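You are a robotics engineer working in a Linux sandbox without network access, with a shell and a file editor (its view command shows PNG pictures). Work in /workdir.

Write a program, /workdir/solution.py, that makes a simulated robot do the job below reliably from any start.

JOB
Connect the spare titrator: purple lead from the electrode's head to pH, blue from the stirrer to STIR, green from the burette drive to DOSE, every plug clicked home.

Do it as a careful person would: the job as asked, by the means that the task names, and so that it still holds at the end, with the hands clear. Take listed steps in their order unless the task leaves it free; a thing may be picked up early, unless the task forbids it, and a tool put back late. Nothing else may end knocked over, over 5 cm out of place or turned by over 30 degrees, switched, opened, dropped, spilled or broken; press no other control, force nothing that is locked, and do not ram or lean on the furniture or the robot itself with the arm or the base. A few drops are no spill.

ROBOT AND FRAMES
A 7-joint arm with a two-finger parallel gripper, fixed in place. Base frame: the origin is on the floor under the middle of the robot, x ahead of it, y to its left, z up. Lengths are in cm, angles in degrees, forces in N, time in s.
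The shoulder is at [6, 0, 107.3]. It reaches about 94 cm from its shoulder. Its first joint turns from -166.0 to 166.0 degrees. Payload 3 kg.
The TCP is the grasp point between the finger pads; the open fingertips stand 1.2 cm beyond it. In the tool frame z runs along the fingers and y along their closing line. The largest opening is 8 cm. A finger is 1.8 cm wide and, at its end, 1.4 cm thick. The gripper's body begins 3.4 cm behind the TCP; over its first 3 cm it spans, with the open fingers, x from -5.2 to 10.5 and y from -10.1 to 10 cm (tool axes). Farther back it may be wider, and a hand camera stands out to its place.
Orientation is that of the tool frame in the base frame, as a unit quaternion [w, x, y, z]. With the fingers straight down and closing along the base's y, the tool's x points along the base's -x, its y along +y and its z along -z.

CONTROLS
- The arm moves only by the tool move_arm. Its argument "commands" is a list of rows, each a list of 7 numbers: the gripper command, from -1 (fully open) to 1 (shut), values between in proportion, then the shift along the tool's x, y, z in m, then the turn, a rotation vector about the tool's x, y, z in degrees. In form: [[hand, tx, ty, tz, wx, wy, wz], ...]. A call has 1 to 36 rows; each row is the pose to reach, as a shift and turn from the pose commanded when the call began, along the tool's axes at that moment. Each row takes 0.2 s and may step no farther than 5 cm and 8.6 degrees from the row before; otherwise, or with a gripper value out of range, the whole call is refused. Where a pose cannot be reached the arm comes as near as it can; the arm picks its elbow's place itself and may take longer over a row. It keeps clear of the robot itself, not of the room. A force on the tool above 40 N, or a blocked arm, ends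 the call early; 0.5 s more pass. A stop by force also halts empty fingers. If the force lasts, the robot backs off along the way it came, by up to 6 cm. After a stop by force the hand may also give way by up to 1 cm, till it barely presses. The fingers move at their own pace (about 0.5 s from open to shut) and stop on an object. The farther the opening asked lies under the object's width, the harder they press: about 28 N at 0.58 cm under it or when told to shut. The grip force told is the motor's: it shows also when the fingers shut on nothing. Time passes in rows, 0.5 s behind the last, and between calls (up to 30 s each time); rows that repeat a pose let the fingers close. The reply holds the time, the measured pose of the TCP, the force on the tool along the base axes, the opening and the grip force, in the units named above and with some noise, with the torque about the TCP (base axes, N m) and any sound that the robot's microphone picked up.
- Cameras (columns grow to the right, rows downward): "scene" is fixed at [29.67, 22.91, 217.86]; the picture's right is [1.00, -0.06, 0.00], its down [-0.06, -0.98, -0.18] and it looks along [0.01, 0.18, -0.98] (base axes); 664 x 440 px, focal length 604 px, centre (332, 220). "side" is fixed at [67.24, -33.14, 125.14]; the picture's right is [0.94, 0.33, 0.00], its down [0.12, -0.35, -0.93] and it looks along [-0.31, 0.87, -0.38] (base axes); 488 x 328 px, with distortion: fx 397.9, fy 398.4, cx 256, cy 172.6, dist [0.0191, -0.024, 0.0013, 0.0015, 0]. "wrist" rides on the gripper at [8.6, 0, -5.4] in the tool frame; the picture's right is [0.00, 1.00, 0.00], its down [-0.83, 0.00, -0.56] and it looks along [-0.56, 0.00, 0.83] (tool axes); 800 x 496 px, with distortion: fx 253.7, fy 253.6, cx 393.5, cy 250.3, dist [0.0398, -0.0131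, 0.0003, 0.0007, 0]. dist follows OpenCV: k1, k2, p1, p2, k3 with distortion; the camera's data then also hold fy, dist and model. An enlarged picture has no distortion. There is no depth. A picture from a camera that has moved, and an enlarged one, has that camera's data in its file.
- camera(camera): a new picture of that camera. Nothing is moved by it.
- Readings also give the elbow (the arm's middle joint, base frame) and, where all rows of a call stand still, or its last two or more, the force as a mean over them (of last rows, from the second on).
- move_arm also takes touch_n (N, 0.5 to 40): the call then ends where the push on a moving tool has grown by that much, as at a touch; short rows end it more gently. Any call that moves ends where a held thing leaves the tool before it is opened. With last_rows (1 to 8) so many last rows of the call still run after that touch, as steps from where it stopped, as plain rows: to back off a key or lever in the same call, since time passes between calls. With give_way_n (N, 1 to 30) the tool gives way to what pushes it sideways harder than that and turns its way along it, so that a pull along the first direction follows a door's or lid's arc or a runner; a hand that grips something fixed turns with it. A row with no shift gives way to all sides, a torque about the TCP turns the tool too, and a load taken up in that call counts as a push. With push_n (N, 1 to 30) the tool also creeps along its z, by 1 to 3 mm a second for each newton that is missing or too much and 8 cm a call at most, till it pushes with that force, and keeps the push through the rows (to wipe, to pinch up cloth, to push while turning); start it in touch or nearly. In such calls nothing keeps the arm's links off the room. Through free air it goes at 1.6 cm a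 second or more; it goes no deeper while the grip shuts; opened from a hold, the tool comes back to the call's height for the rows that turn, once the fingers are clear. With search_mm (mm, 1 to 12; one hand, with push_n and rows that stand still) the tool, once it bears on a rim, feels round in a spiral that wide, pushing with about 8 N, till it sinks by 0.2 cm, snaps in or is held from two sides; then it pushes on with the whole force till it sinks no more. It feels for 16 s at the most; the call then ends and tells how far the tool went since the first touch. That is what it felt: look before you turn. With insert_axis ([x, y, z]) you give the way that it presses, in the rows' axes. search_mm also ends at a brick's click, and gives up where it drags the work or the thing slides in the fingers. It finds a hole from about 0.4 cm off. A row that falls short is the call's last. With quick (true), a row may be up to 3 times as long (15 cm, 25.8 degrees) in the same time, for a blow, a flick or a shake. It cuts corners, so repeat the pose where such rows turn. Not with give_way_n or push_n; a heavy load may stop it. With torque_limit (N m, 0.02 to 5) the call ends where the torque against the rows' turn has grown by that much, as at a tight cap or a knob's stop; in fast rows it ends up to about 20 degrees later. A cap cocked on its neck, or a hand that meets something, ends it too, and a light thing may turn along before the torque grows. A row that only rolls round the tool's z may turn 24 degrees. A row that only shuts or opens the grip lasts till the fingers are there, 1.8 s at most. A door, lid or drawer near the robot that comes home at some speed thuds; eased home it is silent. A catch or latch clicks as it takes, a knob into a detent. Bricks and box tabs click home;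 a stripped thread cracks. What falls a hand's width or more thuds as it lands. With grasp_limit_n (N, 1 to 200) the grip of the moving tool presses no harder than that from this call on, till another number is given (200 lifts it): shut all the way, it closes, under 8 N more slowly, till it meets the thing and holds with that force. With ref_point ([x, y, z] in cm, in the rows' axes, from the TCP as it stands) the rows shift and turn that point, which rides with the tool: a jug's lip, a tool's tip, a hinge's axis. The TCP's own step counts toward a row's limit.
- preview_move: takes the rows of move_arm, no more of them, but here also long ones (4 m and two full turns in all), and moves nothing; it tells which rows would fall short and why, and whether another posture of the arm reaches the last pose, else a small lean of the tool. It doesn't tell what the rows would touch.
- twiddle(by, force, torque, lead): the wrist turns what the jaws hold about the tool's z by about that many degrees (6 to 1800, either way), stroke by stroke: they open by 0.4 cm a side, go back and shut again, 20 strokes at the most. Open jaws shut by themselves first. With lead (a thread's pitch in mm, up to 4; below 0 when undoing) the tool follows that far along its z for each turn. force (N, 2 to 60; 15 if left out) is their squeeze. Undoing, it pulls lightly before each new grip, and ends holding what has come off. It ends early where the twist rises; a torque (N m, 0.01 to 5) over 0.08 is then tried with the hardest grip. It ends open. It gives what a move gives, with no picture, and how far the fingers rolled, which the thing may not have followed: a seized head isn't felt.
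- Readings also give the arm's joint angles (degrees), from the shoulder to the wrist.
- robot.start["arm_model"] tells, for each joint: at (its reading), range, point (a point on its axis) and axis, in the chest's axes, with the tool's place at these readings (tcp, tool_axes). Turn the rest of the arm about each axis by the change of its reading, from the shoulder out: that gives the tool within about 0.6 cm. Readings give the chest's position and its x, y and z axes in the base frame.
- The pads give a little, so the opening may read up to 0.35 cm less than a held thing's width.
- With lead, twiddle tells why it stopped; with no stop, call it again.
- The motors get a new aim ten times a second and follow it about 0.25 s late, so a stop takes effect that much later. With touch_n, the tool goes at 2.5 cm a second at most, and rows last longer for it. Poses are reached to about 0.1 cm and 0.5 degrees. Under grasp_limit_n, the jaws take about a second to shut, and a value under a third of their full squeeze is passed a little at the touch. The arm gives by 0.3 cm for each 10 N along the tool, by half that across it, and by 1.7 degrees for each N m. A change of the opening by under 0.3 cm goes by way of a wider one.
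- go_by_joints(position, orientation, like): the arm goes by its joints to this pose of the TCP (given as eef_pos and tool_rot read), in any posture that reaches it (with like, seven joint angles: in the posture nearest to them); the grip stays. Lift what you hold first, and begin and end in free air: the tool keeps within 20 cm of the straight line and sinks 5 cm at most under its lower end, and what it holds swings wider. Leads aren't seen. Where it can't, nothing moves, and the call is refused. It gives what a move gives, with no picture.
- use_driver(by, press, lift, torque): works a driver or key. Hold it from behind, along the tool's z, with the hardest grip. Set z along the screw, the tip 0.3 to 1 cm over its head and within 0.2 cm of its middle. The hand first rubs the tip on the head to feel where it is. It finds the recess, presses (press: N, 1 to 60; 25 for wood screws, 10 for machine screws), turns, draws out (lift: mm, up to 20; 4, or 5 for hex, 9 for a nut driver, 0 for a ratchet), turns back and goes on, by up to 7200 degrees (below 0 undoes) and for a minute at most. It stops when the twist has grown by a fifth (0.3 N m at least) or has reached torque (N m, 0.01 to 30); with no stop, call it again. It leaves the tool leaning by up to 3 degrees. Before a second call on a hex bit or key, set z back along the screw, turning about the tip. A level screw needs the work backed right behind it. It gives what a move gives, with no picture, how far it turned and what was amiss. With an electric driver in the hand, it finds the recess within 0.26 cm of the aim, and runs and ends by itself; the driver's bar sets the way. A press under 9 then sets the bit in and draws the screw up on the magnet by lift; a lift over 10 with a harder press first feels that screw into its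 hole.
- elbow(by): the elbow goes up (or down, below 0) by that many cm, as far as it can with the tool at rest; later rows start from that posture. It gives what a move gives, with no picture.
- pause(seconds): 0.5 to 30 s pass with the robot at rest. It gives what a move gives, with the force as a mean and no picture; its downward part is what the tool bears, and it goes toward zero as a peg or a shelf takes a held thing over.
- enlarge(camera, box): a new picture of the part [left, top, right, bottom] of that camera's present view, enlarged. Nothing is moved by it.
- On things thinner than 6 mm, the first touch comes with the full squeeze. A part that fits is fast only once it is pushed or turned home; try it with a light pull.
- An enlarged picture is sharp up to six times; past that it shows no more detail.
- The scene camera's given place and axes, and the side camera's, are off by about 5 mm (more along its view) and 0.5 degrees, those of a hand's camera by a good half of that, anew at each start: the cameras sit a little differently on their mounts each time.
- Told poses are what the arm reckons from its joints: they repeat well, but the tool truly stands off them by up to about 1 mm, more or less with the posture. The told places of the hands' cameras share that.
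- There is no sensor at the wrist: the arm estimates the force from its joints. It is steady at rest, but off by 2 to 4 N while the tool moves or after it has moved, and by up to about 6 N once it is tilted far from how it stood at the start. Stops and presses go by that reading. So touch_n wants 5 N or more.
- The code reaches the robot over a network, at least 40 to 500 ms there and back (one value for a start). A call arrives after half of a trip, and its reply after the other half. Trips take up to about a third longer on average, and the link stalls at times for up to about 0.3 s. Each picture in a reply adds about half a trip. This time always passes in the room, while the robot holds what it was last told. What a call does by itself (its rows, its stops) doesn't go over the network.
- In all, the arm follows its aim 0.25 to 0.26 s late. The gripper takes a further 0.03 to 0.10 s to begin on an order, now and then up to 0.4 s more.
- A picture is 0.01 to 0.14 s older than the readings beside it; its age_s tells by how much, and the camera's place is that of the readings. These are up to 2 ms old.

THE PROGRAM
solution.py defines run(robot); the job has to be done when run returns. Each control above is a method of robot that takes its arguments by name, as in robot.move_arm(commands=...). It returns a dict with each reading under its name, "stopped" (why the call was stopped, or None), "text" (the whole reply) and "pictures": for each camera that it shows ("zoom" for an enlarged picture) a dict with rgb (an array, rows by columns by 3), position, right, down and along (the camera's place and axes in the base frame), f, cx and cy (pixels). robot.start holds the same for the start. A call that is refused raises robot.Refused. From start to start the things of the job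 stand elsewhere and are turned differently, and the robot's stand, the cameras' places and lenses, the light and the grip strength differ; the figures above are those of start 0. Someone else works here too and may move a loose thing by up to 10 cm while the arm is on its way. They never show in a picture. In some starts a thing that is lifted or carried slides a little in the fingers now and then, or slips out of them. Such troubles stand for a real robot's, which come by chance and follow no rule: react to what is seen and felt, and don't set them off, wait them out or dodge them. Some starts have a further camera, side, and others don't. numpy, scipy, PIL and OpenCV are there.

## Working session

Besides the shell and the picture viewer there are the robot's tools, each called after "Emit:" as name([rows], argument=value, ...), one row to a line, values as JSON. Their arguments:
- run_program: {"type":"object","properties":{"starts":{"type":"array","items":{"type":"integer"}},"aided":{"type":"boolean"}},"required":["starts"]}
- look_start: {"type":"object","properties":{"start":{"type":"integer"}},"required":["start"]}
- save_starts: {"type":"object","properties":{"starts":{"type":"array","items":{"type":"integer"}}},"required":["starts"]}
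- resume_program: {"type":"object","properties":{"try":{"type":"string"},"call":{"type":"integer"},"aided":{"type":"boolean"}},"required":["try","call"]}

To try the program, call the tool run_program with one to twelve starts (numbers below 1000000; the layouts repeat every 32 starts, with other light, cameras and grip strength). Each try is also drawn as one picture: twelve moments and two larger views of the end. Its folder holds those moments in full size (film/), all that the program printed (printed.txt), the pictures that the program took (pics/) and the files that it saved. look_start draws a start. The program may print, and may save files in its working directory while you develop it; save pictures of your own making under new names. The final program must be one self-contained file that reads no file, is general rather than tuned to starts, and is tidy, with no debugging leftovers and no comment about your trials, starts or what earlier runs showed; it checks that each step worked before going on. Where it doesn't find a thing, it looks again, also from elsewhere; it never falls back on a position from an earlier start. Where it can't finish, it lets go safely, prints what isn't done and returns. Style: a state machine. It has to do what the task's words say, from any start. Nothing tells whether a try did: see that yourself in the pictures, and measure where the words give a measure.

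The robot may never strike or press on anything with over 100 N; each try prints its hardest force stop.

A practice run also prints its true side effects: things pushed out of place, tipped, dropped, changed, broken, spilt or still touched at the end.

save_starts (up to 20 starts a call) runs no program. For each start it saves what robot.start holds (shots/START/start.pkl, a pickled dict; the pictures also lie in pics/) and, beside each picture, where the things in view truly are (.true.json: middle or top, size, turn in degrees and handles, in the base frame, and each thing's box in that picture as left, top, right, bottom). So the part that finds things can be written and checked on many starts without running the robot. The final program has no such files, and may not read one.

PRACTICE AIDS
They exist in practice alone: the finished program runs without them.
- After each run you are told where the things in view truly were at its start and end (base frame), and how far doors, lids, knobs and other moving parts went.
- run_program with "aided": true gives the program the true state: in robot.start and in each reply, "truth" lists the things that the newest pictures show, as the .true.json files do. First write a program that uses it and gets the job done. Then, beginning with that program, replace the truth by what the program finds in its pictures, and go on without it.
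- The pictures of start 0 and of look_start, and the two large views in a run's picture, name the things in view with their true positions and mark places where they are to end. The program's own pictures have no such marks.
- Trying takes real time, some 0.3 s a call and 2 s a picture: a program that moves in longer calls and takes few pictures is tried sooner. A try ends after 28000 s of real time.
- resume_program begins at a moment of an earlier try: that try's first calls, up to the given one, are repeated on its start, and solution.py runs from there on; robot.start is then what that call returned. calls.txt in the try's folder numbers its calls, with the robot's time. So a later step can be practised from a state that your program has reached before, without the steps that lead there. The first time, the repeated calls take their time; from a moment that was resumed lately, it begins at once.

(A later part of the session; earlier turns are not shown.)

Emit:
run_program(starts=[79,80,81,82,83,84,85,86])

```text
start 79: the program ran to its end; ended at 304 s after 208 calls; force stops 0; side effects: none; picture: runs/035_start79/film.png
truly, at the start (base frame, cm): green lead middle [29.6, 30.8, 74.3]; green plug middle [14.1, 47.0, 74.6], turned 43.0 degrees; green plug middle [44.8, 14.2, 74.6], turned -137.0 degrees; blue lead middle [28.4, 40.6, 74.3]; blue plug middle [11.3, 55.5, 74.7], turned 48.0 degrees; blue plug middle [45.2, 25.4, 74.7], turned -132.0 degrees; purple lead middle [42.4, 36.5, 74.3]; purple plug middle [26.0, 54.7, 74.7], turned 41.0 degrees; purple plug middle [58.3, 17.9, 74.7], turned -139.0 degrees
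truly, at the end (base frame, cm): green lead middle [41.3, 27.4, 76.3]; green plug middle [44.4, 38.7, 79.0], turned -45.0 degrees; green plug middle [56.7, 26.3, 79.0], turned -45.0 degrees; blue lead middle [28.1, 41.6, 76.5]; blue plug middle [25.1, 58.3, 79.0], turned -45.0 degrees; blue plug middle [41.0, 42.4, 79.0], turned -45.0 degrees; purple lead middle [32.7, 51.8, 84.9]; purple plug middle [29.9, 63.2, 94.5], turned 59.0 degrees; purple plug middle [37.3, 45.8, 79.0], turned -45.0 degrees; green case middle [63.9, 3.1, 74.8], turned -51.0 degrees; tin middle [69.9, 9.1, 74.8], turned -30.0 degrees
truly, parts that move: mailer left inner wall turns from 90 (shut) to 0 (open) degrees: 0 at the start, 0 to 0 on the way, 0 at the end; mailer left wall top turns from 90 (shut) to 0 (open) degrees: 0 at the start, 0 to 0 on the way, 0 at the end; mailer left outer wall turns from 90 (shut) to 0 (open) degrees: 0 at the start, 0 to 0 on the way, 0 at the end; mailer left front ear turns from 90 (shut) to 0 (open) degrees: -0 at the start, -0 to -0 on the way, -0 at the end; mailer left back ear turns from 90 (shut) to 0 (open) degrees: 0 at the start, 0 to 0 on the way, 0 at the end
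 | pH@15 mvg@24 rakp@32 OK | head@56 mvp@66 OK | rrer@96 OK | STIR@116 loc mea gra car aim putb@128 layb@128 OK | rive@153 OK | DOSE@173 OK END cpu 24 MB 426 plugged [1, 1, 1, 1, 1, 1]

start 80: the program ran to its end; ended at 287 s after 199 calls; force stops 0; side effects: none; picture: runs/035_start80/film.png
truly, at the start (base frame, cm): green lead middle [48.8, 1.7, 74.3]; green plug middle [48.5, 24.2, 74.6], turned 0.0 degrees; green plug middle [48.7, -20.7, 74.6], turned -180.0 degrees; blue lead middle [62.4, 11.6, 74.3]; blue plug middle [60.8, 34.2, 74.7], turned 11.0 degrees; blue plug middle [61.0, -11.0, 74.7], turned 175.0 degrees; purple lead middle [60.0, 0.1, 74.3]; purple plug middle [58.9, 24.3, 74.7], turned 9.0 degrees; purple plug middle [58.6, -24.4, 74.7], turned 177.0 degrees; white flask middle [43.9, -43.8, 74.9], turned -82.0 degrees; green case middle [52.3, -43.0, 74.8], turned -96.0 degrees
truly, at the end (base frame, cm): green lead middle [53.6, -9.7, 76.3]; green plug middle [63.7, -4.0, 79.0], turned -90.0 degrees; green plug middle [63.7, -21.5, 79.0], turned -90.0 degrees; blue lead middle [54.3, 9.4, 76.5]; blue plug middle [64.0, 23.5, 79.0], turned -90.0 degrees; blue plug middle [64.0, 1.0, 79.0], turned -90.0 degrees; purple lead middle [65.3, 17.5, 86.0]; purple plug middle [70.8, 23.5, 94.5], turned -134.0 degrees; purple plug middle [63.7, 6.0, 78.9], turned -90.0 degrees; green case middle [52.3, -43.0, 74.8], turned -96.0 degrees; tin middle [60.8, -43.0, 74.8], turned -75.0 degrees
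truly, parts that move: mailer left inner wall turns from 90 (shut) to 0 (open) degrees: 0 at the start, 0 to 0 on the way, 0 at the end; mailer left wall top turns from 90 (shut) to 0 (open) degrees: 0 at the start, 0 to 0 on the way, 0 at the end; mailer left outer wall turns from 90 (shut) to 0 (open) degrees: 0 at the start, 0 to 0 on the way, 0 at the end; mailer left back ear turns from 90 (shut) to 0 (open) degrees: 0 at the start, 0 to 0 on the way, 0 at the end; mailer left front ear turns from 90 (shut) to 0 (open) degrees: -0 at the start, -0 to -0 on the way, -0 at the end
 | pH@15 rakp@17 mvp@31 OK | head@57 mvp@66 OK | rrer@94 mvb@103(#107 touch) OK | STIR@128 OK | rive@147 OK | DOSE@167 OK END cpu 21 MB 426 plugged [1, 1, 1, 1, 1, 1]

start 81: the program ran to its end; ended at 392 s after 231 calls; force stops 0; side effects: none; picture: runs/035_start81/film.png
truly, at the start (base frame, cm): green lead middle [29.7, 42.6, 74.3]; green plug middle [12.4, 56.9, 74.6], turned 50.0 degrees; green plug middle [46.8, 28.0, 74.6], turned -130.0 degrees; blue lead middle [27.7, 59.6, 74.3]; blue plug middle [11.1, 74.8, 74.7], turned 48.0 degrees; blue plug middle [44.7, 44.7, 74.7], turned -133.0 degrees; purple lead middle [35.7, 49.3, 74.4]; purple plug middle [21.0, 68.4, 74.7], turned 39.0 degrees; purple plug middle [52.6, 32.1, 74.7], turned -132.0 degrees
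truly, at the end (base frame, cm): green lead middle [37.7, 38.0, 76.4]; green plug middle [40.8, 49.3, 79.0], turned -45.0 degrees; green plug middle [53.2, 37.0, 79.0], turned -45.0 degrees; blue lead middle [24.7, 52.1, 76.7]; blue plug middle [21.6, 68.9, 79.0], turned -45.0 degrees; blue plug middle [37.5, 53.0, 79.0], turned -45.0 degrees; purple lead middle [26.5, 64.8, 85.9]; purple plug middle [26.4, 73.7, 94.5], turned -62.0 degrees; purple plug middle [33.8, 56.4, 79.0], turned -45.0 degrees; green case middle [60.3, 13.7, 74.8], turned -51.0 degrees; tin middle [66.3, 19.7, 74.8], turned -30.0 degrees
truly, parts that move: mailer left inner wall turns from 90 (shut) to 0 (open) degrees: 0 at the start, 0 to 0 on the way, 0 at the end; mailer left wall top turns from 90 (shut) to 0 (open) degrees: 0 at the start, 0 to 0 on the way, 0 at the end; mailer left outer wall turns from 90 (shut) to 0 (open) degrees: 0 at the start, 0 to 0 on the way, 0 at the end; mailer left front ear turns from 90 (shut) to 0 (open) degrees: -0 at the start, -0 to -0 on the way, -0 at the end; mailer left back ear turns from 90 (shut) to 0 (open) degrees: 0 at the start, 0 to 0 on the way, 0 at the end
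 | pH@15 mvp@25 OK | head@51 rakp@53 rakp@60 mvp@74 OK | rrer@106 rakb@108 OK | STIR@133 rakb@135 mvb@149 OK | rive@174 loc mea gra(#179 short;JOINTS) car aim INS rel che | DOSE@198 OK END cpu 25 MB 426 plugged [1, 1, 1, 1, 1, 1]

start 82: the program ran to its end; ended at 261 s after 185 calls; force stops 0; side effects: none; picture: runs/035_start82/film.png
truly, at the start (base frame, cm): green lead middle [31.4, 35.6, 74.3]; green plug middle [15.5, 51.5, 74.6], turned 45.0 degrees; green plug middle [47.0, 19.5, 74.6], turned -135.0 degrees; blue lead middle [30.4, 54.4, 74.3]; blue plug middle [16.5, 71.7, 74.7], turned 51.0 degrees; blue plug middle [43.7, 36.3, 74.7], turned -134.0 degrees; purple lead middle [33.4, 52.5, 74.4]; purple plug middle [13.9, 67.2, 74.7], turned 48.0 degrees; purple plug middle [51.9, 36.5, 74.7], turned -130.0 degrees
truly, at the end (base frame, cm): green lead middle [41.2, 34.7, 76.3]; green plug middle [44.3, 45.8, 78.9], turned -45.0 degrees; green plug middle [56.7, 33.4, 79.0], turned -45.0 degrees; blue lead middle [28.0, 48.6, 76.4]; blue plug middle [25.1, 65.4, 79.0], turned -44.0 degrees; blue plug middle [41.0, 49.5, 79.0], turned -45.0 degrees; purple lead middle [30.3, 61.2, 86.3]; purple plug middle [29.9, 70.2, 94.5], turned -132.0 degrees; purple plug middle [37.3, 52.9, 79.0], turned -45.0 degrees; green case middle [63.8, 10.1, 74.8], turned -51.0 degrees; tin middle [69.9, 16.1, 74.8], turned -30.0 degrees
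truly, parts that move: mailer left inner wall turns from 90 (shut) to 0 (open) degrees: 0 at the start, 0 to 0 on the way, 0 at the end; mailer left wall top turns from 90 (shut) to 0 (open) degrees: 0 at the start, 0 to 0 on the way, 0 at the end; mailer left outer wall turns from 90 (shut) to 0 (open) degrees: 0 at the start, 0 to 0 on the way, 0 at the end; mailer left front ear turns from 90 (shut) to 0 (open) degrees: -0 at the start, -0 to -0 on the way, -0 at the end; mailer left back ear turns from 90 (shut) to 0 (open) degrees: 0 at the start, 0 to 0 on the way, 0 at the end
 | pH@15 rakp@17 OK | head@42 mvp@51(#53 the held thing left the tool; the commanded pose is now the me) OK(#75 short;#76 short;JOINTS) | rrer@79 rakb@81 OK | STIR@105 OK | rive@125 OK | DOSE@145 loc mea gra car aim ins(feel;snap) rel che END cpu 20 MB 426 plugged [1, 1, 1, 1, 1, 1]

start 83: the program ran to its end; ended at 293 s after 190 calls; force stops 0; side effects: none; picture: runs/035_start83/film.png
truly, at the start (base frame, cm): green lead middle [28.2, 39.0, 74.3]; green plug middle [12.2, 54.6, 74.6], turned 45.0 degrees; green plug middle [44.0, 23.0, 74.6], turned -135.0 degrees; blue lead middle [27.1, 55.3, 74.4]; blue plug middle [13.3, 73.3, 74.7], turned 39.0 degrees; blue plug middle [40.1, 36.7, 74.7], turned -138.0 degrees; purple lead middle [26.1, 52.7, 74.3]; purple plug middle [7.0, 67.5, 74.7], turned 45.0 degrees; purple plug middle [46.2, 39.3, 74.7], turned -131.0 degrees
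truly, at the end (base frame, cm): green lead middle [39.1, 35.1, 76.5]; green plug middle [40.8, 49.3, 79.0], turned -45.0 degrees; green plug middle [53.2, 36.9, 79.0], turned -45.0 degrees; blue lead middle [23.8, 55.6, 77.2]; blue plug middle [21.5, 68.9, 79.0], turned -44.0 degrees; blue plug middle [37.5, 53.0, 79.0], turned 134.0 degrees; purple lead middle [26.7, 64.5, 85.0]; purple plug middle [26.4, 73.8, 94.5], turned -75.0 degrees; purple plug middle [33.8, 56.4, 79.0], turned -45.0 degrees; green case middle [60.3, 13.7, 74.8], turned -51.0 degrees; tin middle [66.3, 19.7, 74.8], turned -30.0 degrees
truly, parts that move: mailer left inner wall turns from 90 (shut) to 0 (open) degrees: 0 at the start, 0 to 0 on the way, 0 at the end; mailer left wall top turns from 90 (shut) to 0 (open) degrees: 0 at the start, 0 to 0 on the way, 0 at the end; mailer left outer wall turns from 90 (shut) to 0 (open) degrees: 0 at the start, 0 to 0 on the way, 0 at the end; mailer left front ear turns from 90 (shut) to 0 (open) degrees: -0 at the start, -0 to -0 on the way, -0 at the end; mailer left back ear turns from 90 (shut) to 0 (open) degrees: 0 at the start, 0 to 0 on the way, 0 at the end
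 | pH@15 mvb@24 rakp@32 mvp@46(#50 touch) OK | head@72 OK | rrer@93 rakb@95 OK | STIR@119 OK | rive@138 OK | DOSE@158 loc mea gra car aim ins(feel;snap) rel che END cpu 23 MB 426 plugged [1, 1, 1, 1, 1, 1]

start 84: the program ran to its end; ended at 275 s after 192 calls; force stops 0; side effects: none; picture: runs/035_start84/film.png
truly, at the start (base frame, cm): green lead middle [31.7, 30.1, 74.3]; green plug middle [17.1, 47.2, 74.6], turned 40.0 degrees; green plug middle [45.9, 12.8, 74.6], turned -140.0 degrees; blue lead middle [25.9, 46.2, 74.3]; blue plug middle [11.8, 64.0, 74.7], turned 38.0 degrees; blue plug middle [39.7, 28.2, 74.7], turned -142.0 degrees; purple lead middle [39.9, 37.0, 74.3]; purple plug middle [22.8, 54.5, 74.7], turned 44.0 degrees; purple plug middle [56.7, 19.2, 74.7], turned -136.0 degrees; white flask middle [58.5, -3.5, 74.9], turned -37.0 degrees
truly, at the end (base frame, cm): green lead middle [41.2, 27.6, 76.3]; green plug middle [44.4, 38.7, 79.0], turned -45.0 degrees; green plug middle [56.8, 26.3, 79.0], turned -45.0 degrees; blue lead middle [28.0, 41.6, 76.4]; blue plug middle [25.1, 58.3, 79.0], turned -45.0 degrees; blue plug middle [41.0, 42.4, 79.0], turned -44.0 degrees; purple lead middle [30.2, 55.5, 85.9]; purple plug middle [29.9, 63.1, 94.5], turned -66.0 degrees; purple plug middle [37.3, 45.8, 79.0], turned -45.0 degrees; green case middle [63.9, 3.0, 74.8], turned -51.0 degrees; tin middle [69.9, 9.1, 74.8], turned -30.0 degrees
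truly, parts that move: mailer left inner wall turns from 90 (shut) to 0 (open) degrees: 0 at the start, 0 to 0 on the way, 0 at the end; mailer left wall top turns from 90 (shut) to 0 (open) degrees: 0 at the start, 0 to 0 on the way, 0 at the end; mailer left outer wall turns from 90 (shut) to 0 (open) degrees: 0 at the start, 0 to 0 on the way, 0 at the end; mailer left back ear turns from 90 (shut) to 0 (open) degrees: 0 at the start, 0 to 0 on the way, 0 at the end
 | pH@15 mvg@24 rakp@32 OK | head@57 mvp@66 OK | rrer@94 rakb@96 OK | STIR@120 OK | rive@140 OK | DOSE@160 OK END cpu 21 MB 426 plugged [1, 1, 1, 1, 1, 1]

start 85: the program ran to its end; ended at 340 s after 247 calls; force stops 0; side effects: none; picture: runs/035_start85/film.png
truly, at the start (base frame, cm): green lead middle [40.0, 30.8, 74.3]; green plug middle [22.4, 44.8, 74.6], turned 51.0 degrees; green plug middle [57.3, 16.5, 74.6], turned -129.0 degrees; blue lead middle [36.4, 48.6, 74.3]; blue plug middle [23.1, 67.0, 74.7], turned 35.0 degrees; blue plug middle [49.3, 30.0, 74.7], turned -144.0 degrees; purple lead middle [38.8, 39.7, 74.3]; purple plug middle [17.7, 52.0, 74.7], turned 59.0 degrees; purple plug middle [59.8, 27.1, 74.7], turned -121.0 degrees; square titrant bottle middle [14.7, 69.2, 78.4], turned -45.0 degrees; head thumb nut middle [8.0, 63.9, 74.8], turned -45.0 degrees
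truly, at the end (base frame, cm): green lead middle [49.7, 24.4, 76.5]; green plug middle [51.4, 38.7, 79.0], turned -45.0 degrees; green plug middle [63.8, 26.3, 79.0], turned -45.0 degrees; blue lead middle [33.2, 43.2, 77.0]; blue plug middle [32.1, 58.4, 79.0], turned -46.0 degrees; blue plug middle [48.1, 42.4, 78.9], turned 134.0 degrees; purple lead middle [34.0, 53.6, 83.1]; purple plug middle [36.9, 63.0, 94.6], turned -36.0 degrees; purple plug middle [34.2, 37.7, 74.7], turned -140.0 degrees; green case middle [70.9, 3.1, 74.8], turned -51.0 degrees; tin middle [76.9, 9.1, 74.8], turned -30.0 degrees
truly, parts that move: mailer left inner wall turns from 90 (shut) to 0 (open) degrees: 0 at the start, 0 to 0 on the way, 0 at the end; mailer left wall top turns from 90 (shut) to 0 (open) degrees: 0 at the start, 0 to 0 on the way, 0 at the end; mailer left outer wall turns from 90 (shut) to 0 (open) degrees: 0 at the start, 0 to 0 on the way, 0 at the end; mailer left front ear turns from 90 (shut) to 0 (open) degrees: -0 at the start, -0 to -0 on the way, -0 at the end; mailer left back ear turns from 90 (shut) to 0 (open) degrees: 0 at the start, 0 to 0 on the way, 0 at the end
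Not done: the purple lead isn't home in pH.
 | pH@15 mvp@24 OK | head@49 mvp@58 OK | rrer@88 rakb@90(#95 the held thing left the tool; the commanded pose is now the me;pop) rakb@97 rakb@104 OK che che | pH@136 loc | pH@146 loc | STIR@156 OK | rive@176 OK | DOSE@196 OK ins che che che che che ins | pH@226 loc | pH@236 loc ins fin cpu 30 MB 426 plugged [0, 1, 1, 1, 1, 1]

start 86: the program ran to its end; ended at 284 s after 177 calls; force stops 0; side effects: none; picture: runs/035_start86/film.png
truly, at the start (base frame, cm): green lead middle [27.2, 41.8, 74.3]; green plug middle [10.4, 56.7, 74.6], turned 48.0 degrees; green plug middle [43.7, 26.6, 74.6], turned -132.0 degrees; blue lead middle [27.3, 58.0, 74.3]; blue plug middle [7.2, 68.6, 74.7], turned 60.0 degrees; blue plug middle [46.4, 46.0, 74.7], turned -126.0 degrees; purple lead middle [35.9, 46.8, 74.4]; purple plug middle [20.4, 65.8, 74.7], turned 31.0 degrees; purple plug middle [52.4, 28.7, 74.7], turned -136.0 degrees
truly, at the end (base frame, cm): green lead middle [37.7, 38.1, 76.3]; green plug middle [40.8, 49.3, 79.0], turned -45.0 degrees; green plug middle [53.2, 37.0, 79.0], turned -45.0 degrees; blue lead middle [24.6, 52.1, 76.5]; blue plug middle [21.6, 68.9, 79.0], turned -45.0 degrees; blue plug middle [37.4, 53.0, 79.0], turned -45.0 degrees; purple lead middle [26.2, 66.3, 85.7]; purple plug middle [26.4, 73.8, 94.5], turned 21.0 degrees; purple plug middle [33.8, 56.4, 79.0], turned -45.0 degrees; green case middle [60.3, 13.7, 74.8], turned -51.0 degrees; tin middle [66.3, 19.7, 74.8], turned -30.0 degrees
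truly, parts that move: mailer left inner wall turns from 90 (shut) to 0 (open) degrees: 0 at the start, 0 to 0 on the way, 0 at the end; mailer left wall top turns from 90 (shut) to 0 (open) degrees: 0 at the start, 0 to 0 on the way, 0 at the end; mailer left outer wall turns from 90 (shut) to 0 (open) degrees: 0 at the start, 0 to 0 on the way, 0 at the end; mailer left back ear turns from 90 (shut) to 0 (open) degrees: 0 at the start, 0 to 0 on the way, 0 at the end
 | pH@15 rakp@17 OK | head@42 mvp@51 OK | rrer@79 loc mea gra car aim ins(#93 touch;feel;snap) rel che | STIR@98 rakb@100 OK | rive@124 OK | DOSE@144 OK END cpu 20 MB 426 plugged [1, 1, 1, 1, 1, 1]
```

```bash
cd /workdir && ls && wc -l src/*.py && cat dev/tr.sh dev/mk.sh
```

```text
__pycache__
dev
old
pics
runs
shots
solution.py
src
start0
view
   84 src/10_base.py
  168 src/20_view.py
   48 src/30_pads.py
  100 src/40_sockets.py
  221 src/50_plugs.py
  203 src/60_bench.py
  266 src/65_hand.py
   96 src/70_arm.py
  449 src/80_job.py
 1635 total
#!/bin/bash
# usage: tr.sh run from to
awk -v a=$2 -v b=$3 '{ if (match($0,/[#@][0-9]+/)) n=substr($0,RSTART+1,RLENGTH-1)+0; if (n>=a && n<=b) print }' /workdir/runs/$1/trace.txt | cut -c1-${4:-150}
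#!/bin/bash
# usage: mk.sh ['extra python']
cd /workdir; cat src/[1-8]*.py dev/trace.py > solution.py; echo "$1" >> solution.py; python3 -m py_compile solution.py && date
```

```bash
cd /workdir && cat src/10_base.py src/20_view.py src/30_pads.py src/40_sockets.py
```

```text
"""Connects the titrator's three leads, working from the hand camera alone.

Lengths are in cm, angles in degrees, forces in N.
"""
import itertools
from collections import namedtuple
from functools import cached_property, lru_cache, partial

import cv2
import numpy as np
from scipy.optimize import least_squares
from scipy.spatial.transform import Rotation

UP = np.array([0.0, 0.0, 1.0])
HUES = {"purple": (265, 335), "blue": (195, 240), "green": (95, 160)}


# ---------------------------------------------------------------- geometry

def unit(vector):
    return np.asarray(vector, float) / np.linalg.norm(vector)


def wrap(angle):
    return (angle + 180.0) % 360.0 - 180.0


def heading_of(vector):
    return float(np.degrees(np.arctan2(vector[1], vector[0])))


def rotation(vector):
    return Rotation.from_rotvec(vector, degrees=True).as_matrix()


def rotation_vector(matrix):
    return Rotation.from_matrix(matrix).as_rotvec(degrees=True)


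def level_axes(heading, dip=0.0, roll=0.0):
    """Axes with x along a heading (dipping by dip), y to its left and z on top."""
    return Rotation.from_euler("ZYX", [heading, dip, roll], degrees=True).as_matrix()


def hand_axes(lean):
    """The tool's axes in those of a held plug: camera behind, hand leaning back by lean."""
    return rotation([0, 180 - lean, 0])


class Pose:
    """A place and three axes (the columns of R)."""

    def __init__(self, p, R=None):
        self.p = np.array(p, float)
        self.R = np.eye(3) if R is None else np.array(R, float)

    def __call__(self, points):
        return np.asarray(points, float) @ self.R.T + self.p

    def __mul__(self, other):
        return Pose(self(other.p), self.R @ other.R)

    def inverse(self):
        return Pose(-self.p @ self.R, self.R.T)

    def local(self, points):
        return (np.asarray(points, float) - self.p) @ self.R

    def shifted(self, vector):
        return Pose(self.p + vector, self.R)

    def nudged(self, step):
        """Shifted by step[:3] and turned by step[3:], both in its own axes."""
        return self * Pose(step[:3], rotation(step[3:]))

    @property
    def heading(self):
        return heading_of(self.R[:, 0])

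    @property
    def dip(self):
        return float(np.degrees(np.arcsin(-self.R[2, 0])))


# ---------------------------------------------------------------- pictures

class Optics:
    """What is learnt about the hand camera: its true seat on the mount and its colour cast."""

    def __init__(self):
        self.seat = np.zeros(6)
        self.gain = np.ones(3, np.float32)


class View:
    """A picture of the hand camera, with the pose and opening of the hand that took it."""

    def __init__(self, picture, tool, opening, optics):
        self.raw, self.tool, self.opening, self.optics = picture["rgb"], tool, opening, optics
        axes = np.column_stack([picture["right"], picture["down"], picture["along"]])
        self.told = Pose(picture["position"], axes)
        self.focal = np.array([picture["f"], picture.get("fy", picture["f"])], float)
        self.centre = np.array([picture["cx"], picture["cy"]], float) - 0.5
        self.dist = np.array(picture.get("dist", np.zeros(5)), float)
        self.size = np.array(self.raw.shape[1::-1])

    @property
    def camera(self):
        return self.told.nudged(self.optics.seat)

    def project(self, points):
        """Pixels of base frame points; those behind the camera land far outside."""
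        q = self.camera.local(points)
        x, y = (np.clip(q[..., i] / np.maximum(q[..., 2], 1e-3), -2.2, 2.2) for i in (0, 1))
        k1, k2, p1, p2, k3 = self.dist
        r2 = x * x + y * y
        s = np.minimum(r2, 4.0)
        radial = 1 + s * (k1 + s * (k2 + s * k3))
        bent = np.stack([x * radial + 2 * p1 * x * y + p2 * (r2 + 2 * x * x),
                         y * radial + 2 * p2 * x * y + p1 * (r2 + 2 * y * y)], axis=-1)
        return np.where(q[..., 2:] > 0.1, bent * self.focal + self.centre, -1e4)

    def rays(self, pixels):
        flat = ((np.asarray(pixels, float) - self.centre) / self.focal).reshape(-1, 1, 2)
        flat = cv2.undistortPoints(flat, np.eye(3), self.dist).reshape(-1, 2)
        rays = np.column_stack([flat, np.ones(len(flat))]) @ self.camera.R.T
        return rays / np.linalg.norm(rays, axis=1, keepdims=True)

    def on_plane(self, pixels, point, normal=UP):
        rays, eye = self.rays(pixels), self.camera.p
        return eye + rays * (np.dot(point - eye, normal) / (rays @ normal))[:, None]

    def shows(self, pixels, border=2):
        return np.all((pixels >= border) & (pixels <= self.size - 1 - border), axis=-1)

    def scale(self, point):
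        """Pixels to the cm at a point."""
        return self.focal[0] / max(self.camera.local(point)[2], 1.0)

    @cached_property
    def rgb(self):
        return cv2.GaussianBlur(self.raw.astype(np.float32), (0, 0), 0.7) * self.optics.gain

    @cached_property
    def dark(self):
        return -self.rgb.mean(axis=2)

    @cached_property
    def hsv(self):
        return cv2.cvtColor(self.rgb / 255, cv2.COLOR_RGB2HSV)

    @cached_property
    def masks(self):
        """For each lead, 1 where a pixel has its colour."""
        hue, saturation, value = cv2.split(self.hsv)
        vivid = (saturation > 0.3) & (saturation * value > 0.05)
        return {colour: (vivid & (hue > low) & (hue < high)).astype(np.float32) for colour, (low, high) in HUES.items()}

    @cached_property
    def tints(self):
        """For each lead, how strongly a pixel leans toward its colour."""
        r, g, b = cv2.split(self.rgb)
        return {"purple": np.minimum(r, b) - g, "green": g - np.maximum(r, b), "blue": np.minimum(b - r, b + g - 2 * r)}

    def purity(self, colour):
        """From 0 to 1, how surely a pixel has a lead's colour, in light or shade."""
        share = self.tints[colour] / (12 - self.dark)
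        return np.clip((share / max(np.percentile(share, 98), 0.3) - 0.08) / 0.35, 0, 1).astype(np.float32)


def sample(image, pixels):
    """The image's values at an array of pixels."""
    grid = np.asarray(pixels, np.float32)
    rows = grid.reshape(len(grid), -1, 2)
    values = cv2.remap(image, rows, None, cv2.INTER_LINEAR, borderMode=cv2.BORDER_REPLICATE)
    return values.reshape(grid.shape[:-1] + image.shape[2:])


class Outline:
    """Points on the edges of a model, each with its edge's direction and a point on the inner side."""

    def __init__(self, points, tangents, inner):
        self.points, self.tangents = np.array(points, float), np.array(tangents, float)
        self.inner = np.broadcast_to(inner, self.points.shape).astype(float)

    @classmethod
    def of_segments(cls, segments, count):
        """From (start, end, inner point) triples."""
        share = ((np.arange(count) + 0.5) / count)[None, :, None]
        start, end, inner = np.array(segments, float).transpose(1, 0, 2)[:, :, None]
        points = start + share * (end - start)
        spread = lambda a: np.broadcast_to(a, points.shape).reshape(-1, 3)
        return cls(spread(points), spread(end - start), spread(inner))

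    @classmethod
    def of_circle(cls, radius, count, x=0.0):
        """A circle round the model's x axis."""
        angle = np.linspace(0, 2 * np.pi, count, endpoint=False)
        rim = np.column_stack([0 * angle, np.cos(angle), np.sin(angle)])
        return cls(radius * rim + [x, 0, 0], np.cross([1, 0, 0], rim), [x, 0, 0])

    def __add__(self, other):
        return Outline(*(np.vstack([getattr(self, name), getattr(other, name)])
                         for name in ("points", "tangents", "inner")))

    def only(self, keep):
        return Outline(self.points[keep], self.tangents[keep], self.inner[keep])

    def inside_out(self):
        return Outline(self.points, self.tangents, 1.1 * self.points - 0.1 * self.inner)

    def drawn(self, view, pose):
        """The points' pixels and the outward normals there."""
        pixels = view.project(pose(self.points))
        along = view.project(pose(self.points + 0.01 * self.tangents)) - pixels
        normals = along[:, ::-1] * [1, -1] / (np.linalg.norm(along, axis=1, keepdims=True) + 1e-9)
        outward = np.sum(normals * (pixels - view.project(pose(self.inner))), axis=1)
        return pixels, normals * np.where(outward < 0, -1, 1)[:, None]


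class Match:
    """The steps down in a score image that lie within reach (pixels) of a model's outline."""

    def __init__(self, view, score, outline, pose, reach, least):
        pixels, normals = outline.drawn(view, pose)
        steps = np.arange(-reach - 1.5, reach + 1.51, 0.5)
        profile = sample(score, pixels[:, None] + steps[None, :, None] * normals[:, None])
        drop, steps = profile[:, :-4] - profile[:, 4:], steps[2:-2]
        best = 1 + np.argmax((drop * (1 - 0.4 * (steps / (reach + 1)) ** 2))[:, 1:-1], axis=1)
        before, peak, after = (drop[np.arange(len(best)), best + i] for i in (-1, 0, 1))
        offset = steps[best] + np.clip(0.25 * (after - before) / (2 * peak - before - after + 1e-6), -0.5, 0.5)
        keep = (peak > least) & (peak >= np.maximum(before, after)) & view.shows(pixels)
        self.view, self.tried = view, len(pixels)
        self.points, self.normals = outline.points[keep], normals[keep]
        self.found = (pixels + offset[:, None] * normals)[keep]

    def misses(self, pose):
        return np.sum((self.view.project(pose(self.points)) - self.found) * self.normals, axis=1)

    def agreement(self, pose, within):
        """The share of the outline that lies on an edge of the picture."""
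        return np.sum(np.abs(self.misses(pose)) < within) / max(self.tried, 1)


def solve(misses, start, prior):
    """Least squares that let stray edges go but keep to the prior (a function of the unknowns)."""
    def residuals(x):
        m = misses(x)
        return np.concatenate([np.sign(m) * np.sqrt(np.log1p(m * m)), prior(x)])
    return least_squares(residuals, start, x_scale="jac", max_nfev=25).x


# ---------------------------------------------------------------- the hand camera's seat

SEAT_SPREAD = np.array([0.3, 0.3, 0.3, 0.2, 0.2, 0.3])
# Edges of a finger pad that the hand camera sees against something lighter,
# as tool x, distance from the pad's face, tool z.
PAD_EDGES = np.array([[[0.86, 0.2, 0.93], [0.86, 0.8, 0.93]],
                      [[-0.86, 0.15, -0.6], [-0.86, 0.7, -0.6]],
                      [[0.86, 0.925, -0.45], [0.86, 0.925, 0.75]],
                      [[-0.75, 0.8, -0.6], [0.75, 0.8, -0.6]],
                      [[-0.86, -0.025, -0.5], [-0.86, -0.025, -0.1]]])


def pad_outline(opening):
    segments = [np.vstack([edge, [0, 0.45, 0.3]]) + [0, opening / 2, 0] for edge in PAD_EDGES]
    return Outline.of_segments([s * [1, side, 1] for side in (-1, 1) for s in segments], 8)


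def match_pads(view, reach):
    return Match(view, view.dark, pad_outline(view.opening), view.tool, reach, 12)


def learn_optics(view):
    """Finds the camera's shift from the open pads and its colour cast from the white fingers."""
    optics = view.optics
    optics.seat = np.zeros(6)
    outline = pad_outline(view.opening)
    _, normals = outline.drawn(view, view.tool)
    shade = cv2.GaussianBlur(np.log(view.raw.mean(axis=2, dtype=np.float32) + 10), (0, 0), 1.2)
    shifts = np.array(list(itertools.product(np.arange(-1.2, 1.21, 0.08), repeat=3)))
    pixels = view.project(view.tool(outline.points)[None] - (shifts @ view.told.R.T)[:, None])
    contrast = sample(shade, pixels + 2.5 * normals) - sample(shade, pixels - 2.5 * normals)
    optics.seat[:3] = shifts[np.argmax(np.clip(contrast, -0.5, 0.5).sum(axis=1))]

    fingers = [[0.0, side * (view.opening / 2 + y), z] for side in (-1, 1)
               for y, z in ((1.2, -0.85), (1.45, -1.3), (1.7, -1.7))]
    white = np.median(sample(cv2.blur(view.raw, (5, 5)), view.project(view.tool(fingers))), axis=0)
    optics.gain = (white.mean() / white).astype(np.float32)

    for reach in (3, 1.5):
        match = match_pads(view, reach)

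        def misses(seat):
            optics.seat = seat
            return match.misses(view.tool) / 0.4
        optics.seat = solve(misses, optics.seat, lambda seat: seat / SEAT_SPREAD)
    return match.agreement(view.tool, 1.0) > 0.5


# ---------------------------------------------------------------- sockets
# A socket's pose has its origin in the mouth and x pointing into the hole.

RING_RADIUS = 1.415
SOCKET_PITCH = 5.0
SOCKET_HEIGHT = 5.0
RING = Outline.of_circle(RING_RADIUS, 48)
# For each device: the colours of the sockets on its face, and how far left of its middle they lie.
FACES = {"titrator": {"purple": SOCKET_PITCH, "blue": 0.0, "green": -SOCKET_PITCH},
         "stirrer": {"blue": 0.0},
         "drive": {"green": 0.0}}


def discs(view, colour):
    """The middles (pixels) and areas of the elliptic patches of a colour."""
    mask = cv2.morphologyEx(view.masks[colour].astype(np.uint8), cv2.MORPH_OPEN, np.ones((2, 2), np.uint8))
    found = []
    for contour in cv2.findContours(mask, cv2.RETR_EXTERNAL, cv2.CHAIN_APPROX_NONE)[0]:
        area = cv2.contourArea(contour)
        if area < 30 or len(contour) < 12:
            continue
        middle, (a, b), _ = cv2.fitEllipse(contour)
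        if min(a, b) > 0.25 * max(a, b) and abs(area / (np.pi * a * b / 4) - 1) < 0.08:
            found.append((np.array(middle) - 0.5, area + len(contour) / 2))
    return found


def ring_misfit(view, socket, area):
    """How far a patch's area is from that of a socket's ring (as a logarithm)."""
    drawn = cv2.contourArea(view.project(socket(RING.points)).astype(np.float32))
    return abs(np.log(area / max(drawn, 1e-3)))


def find_titrator(view):
    """The pose of the titrator's middle socket, from its row of three rings."""
    eye, best, least = view.camera.p, None, 1.0
    for row in itertools.product(*(discs(view, colour) for colour in FACES["titrator"])):
        rays = view.rays([middle for middle, _ in row])
        if np.any(rays[:, 2] > -0.05):
            continue
        left, middle, right = rays / -rays[:, 2:]
        depth = 2 * SOCKET_PITCH / max(np.linalg.norm(left - right), 1e-6)
        across = left - right
        pose = Pose(eye + depth * middle, level_axes(np.degrees(np.arctan2(-across[0], across[1]))))
        if pose.local(eye)[0] > -5 or np.linalg.norm(pose.p[:2]) > 110:
            continue
        misfit = depth * np.linalg.norm((left + right) / 2 - middle) + max(
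            ring_misfit(view, pose * Pose([0, y, 0]), area)
            for y, (_, area) in zip(FACES["titrator"].values(), row))
        if misfit < least:
            best, least = pose, misfit
    return best


def find_device(views, titrator, colour):
    """The pose of the single socket of a device that stands beside the titrator."""
    best, least = None, 0.9
    for view in views:
        for middle, area in discs(view, colour):
            pose = Pose(view.on_plane([middle], titrator.p)[0], titrator.R)
            depth, side, _ = titrator.local(pose.p)
            misfit = ring_misfit(view, pose, area) + 0.15 * abs(depth)
            if abs(depth) < 7 and 13 < abs(side) < 36 and misfit < least:
                best, least = pose, misfit
    return best


def fit_faces(views, faces):
    """Fits the devices' poses and the camera's seat to the rings and pads in several views.

    Returns the poses, and for each device the number of views in which its rings were well seen.
    """
    optics, names = views[0].optics, list(faces)
    rings = [(name, colour, Pose([0, y, 0])) for name in names for colour, y in FACES[name].items()]
    pads = [match_pads(view, 2) for view in views if view.dist.any()]
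    x = np.concatenate([optics.seat] + [[*faces[name].p, faces[name].heading] for name in names])
    start = x.copy()

    def poses(x):
        return {name: Pose(v[:3], level_axes(v[3])) for name, v in zip(names, x[6:].reshape(-1, 4))}

    def misses(x):
        optics.seat, now = x[:6], poses(x)
        return np.concatenate([m.misses(now[name] * ring) / (blur * m.view.scale(now[name].p))
                               for name, ring, m in matches] + [m.misses(m.view.tool) / 0.4 for m in pads])

    for reach, blur in ((1.0, 0.3), (0.5, 0.1), (0.25, 0.04), (0.15, 0.03)):
        optics.seat, now, matches = x[:6], poses(x), []
        for view, (name, colour, ring) in itertools.product(views, rings):
            pixels = max(2.0, reach * view.scale(now[name].p))
            match = Match(view, view.tints[colour], RING, now[name] * ring, pixels, 3)
            if len(match.points) > 0.5 * match.tried:
                matches.append((name, ring, match))
        x = solve(misses, x, lambda x: np.concatenate([x[:6] / SEAT_SPREAD, (x - start)[6:] / 5]))
    optics.seat, now = x[:6], poses(x)
    seen = {name: {id(m.view) for n, ring, m in matches if n == name
                   and m.agreement(now[name] * ring, 0.12 * m.view.scale(now[name].p)) > 0.6} for name in names}
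    return now, {name: len(ids) for name, ids in seen.items()}
```

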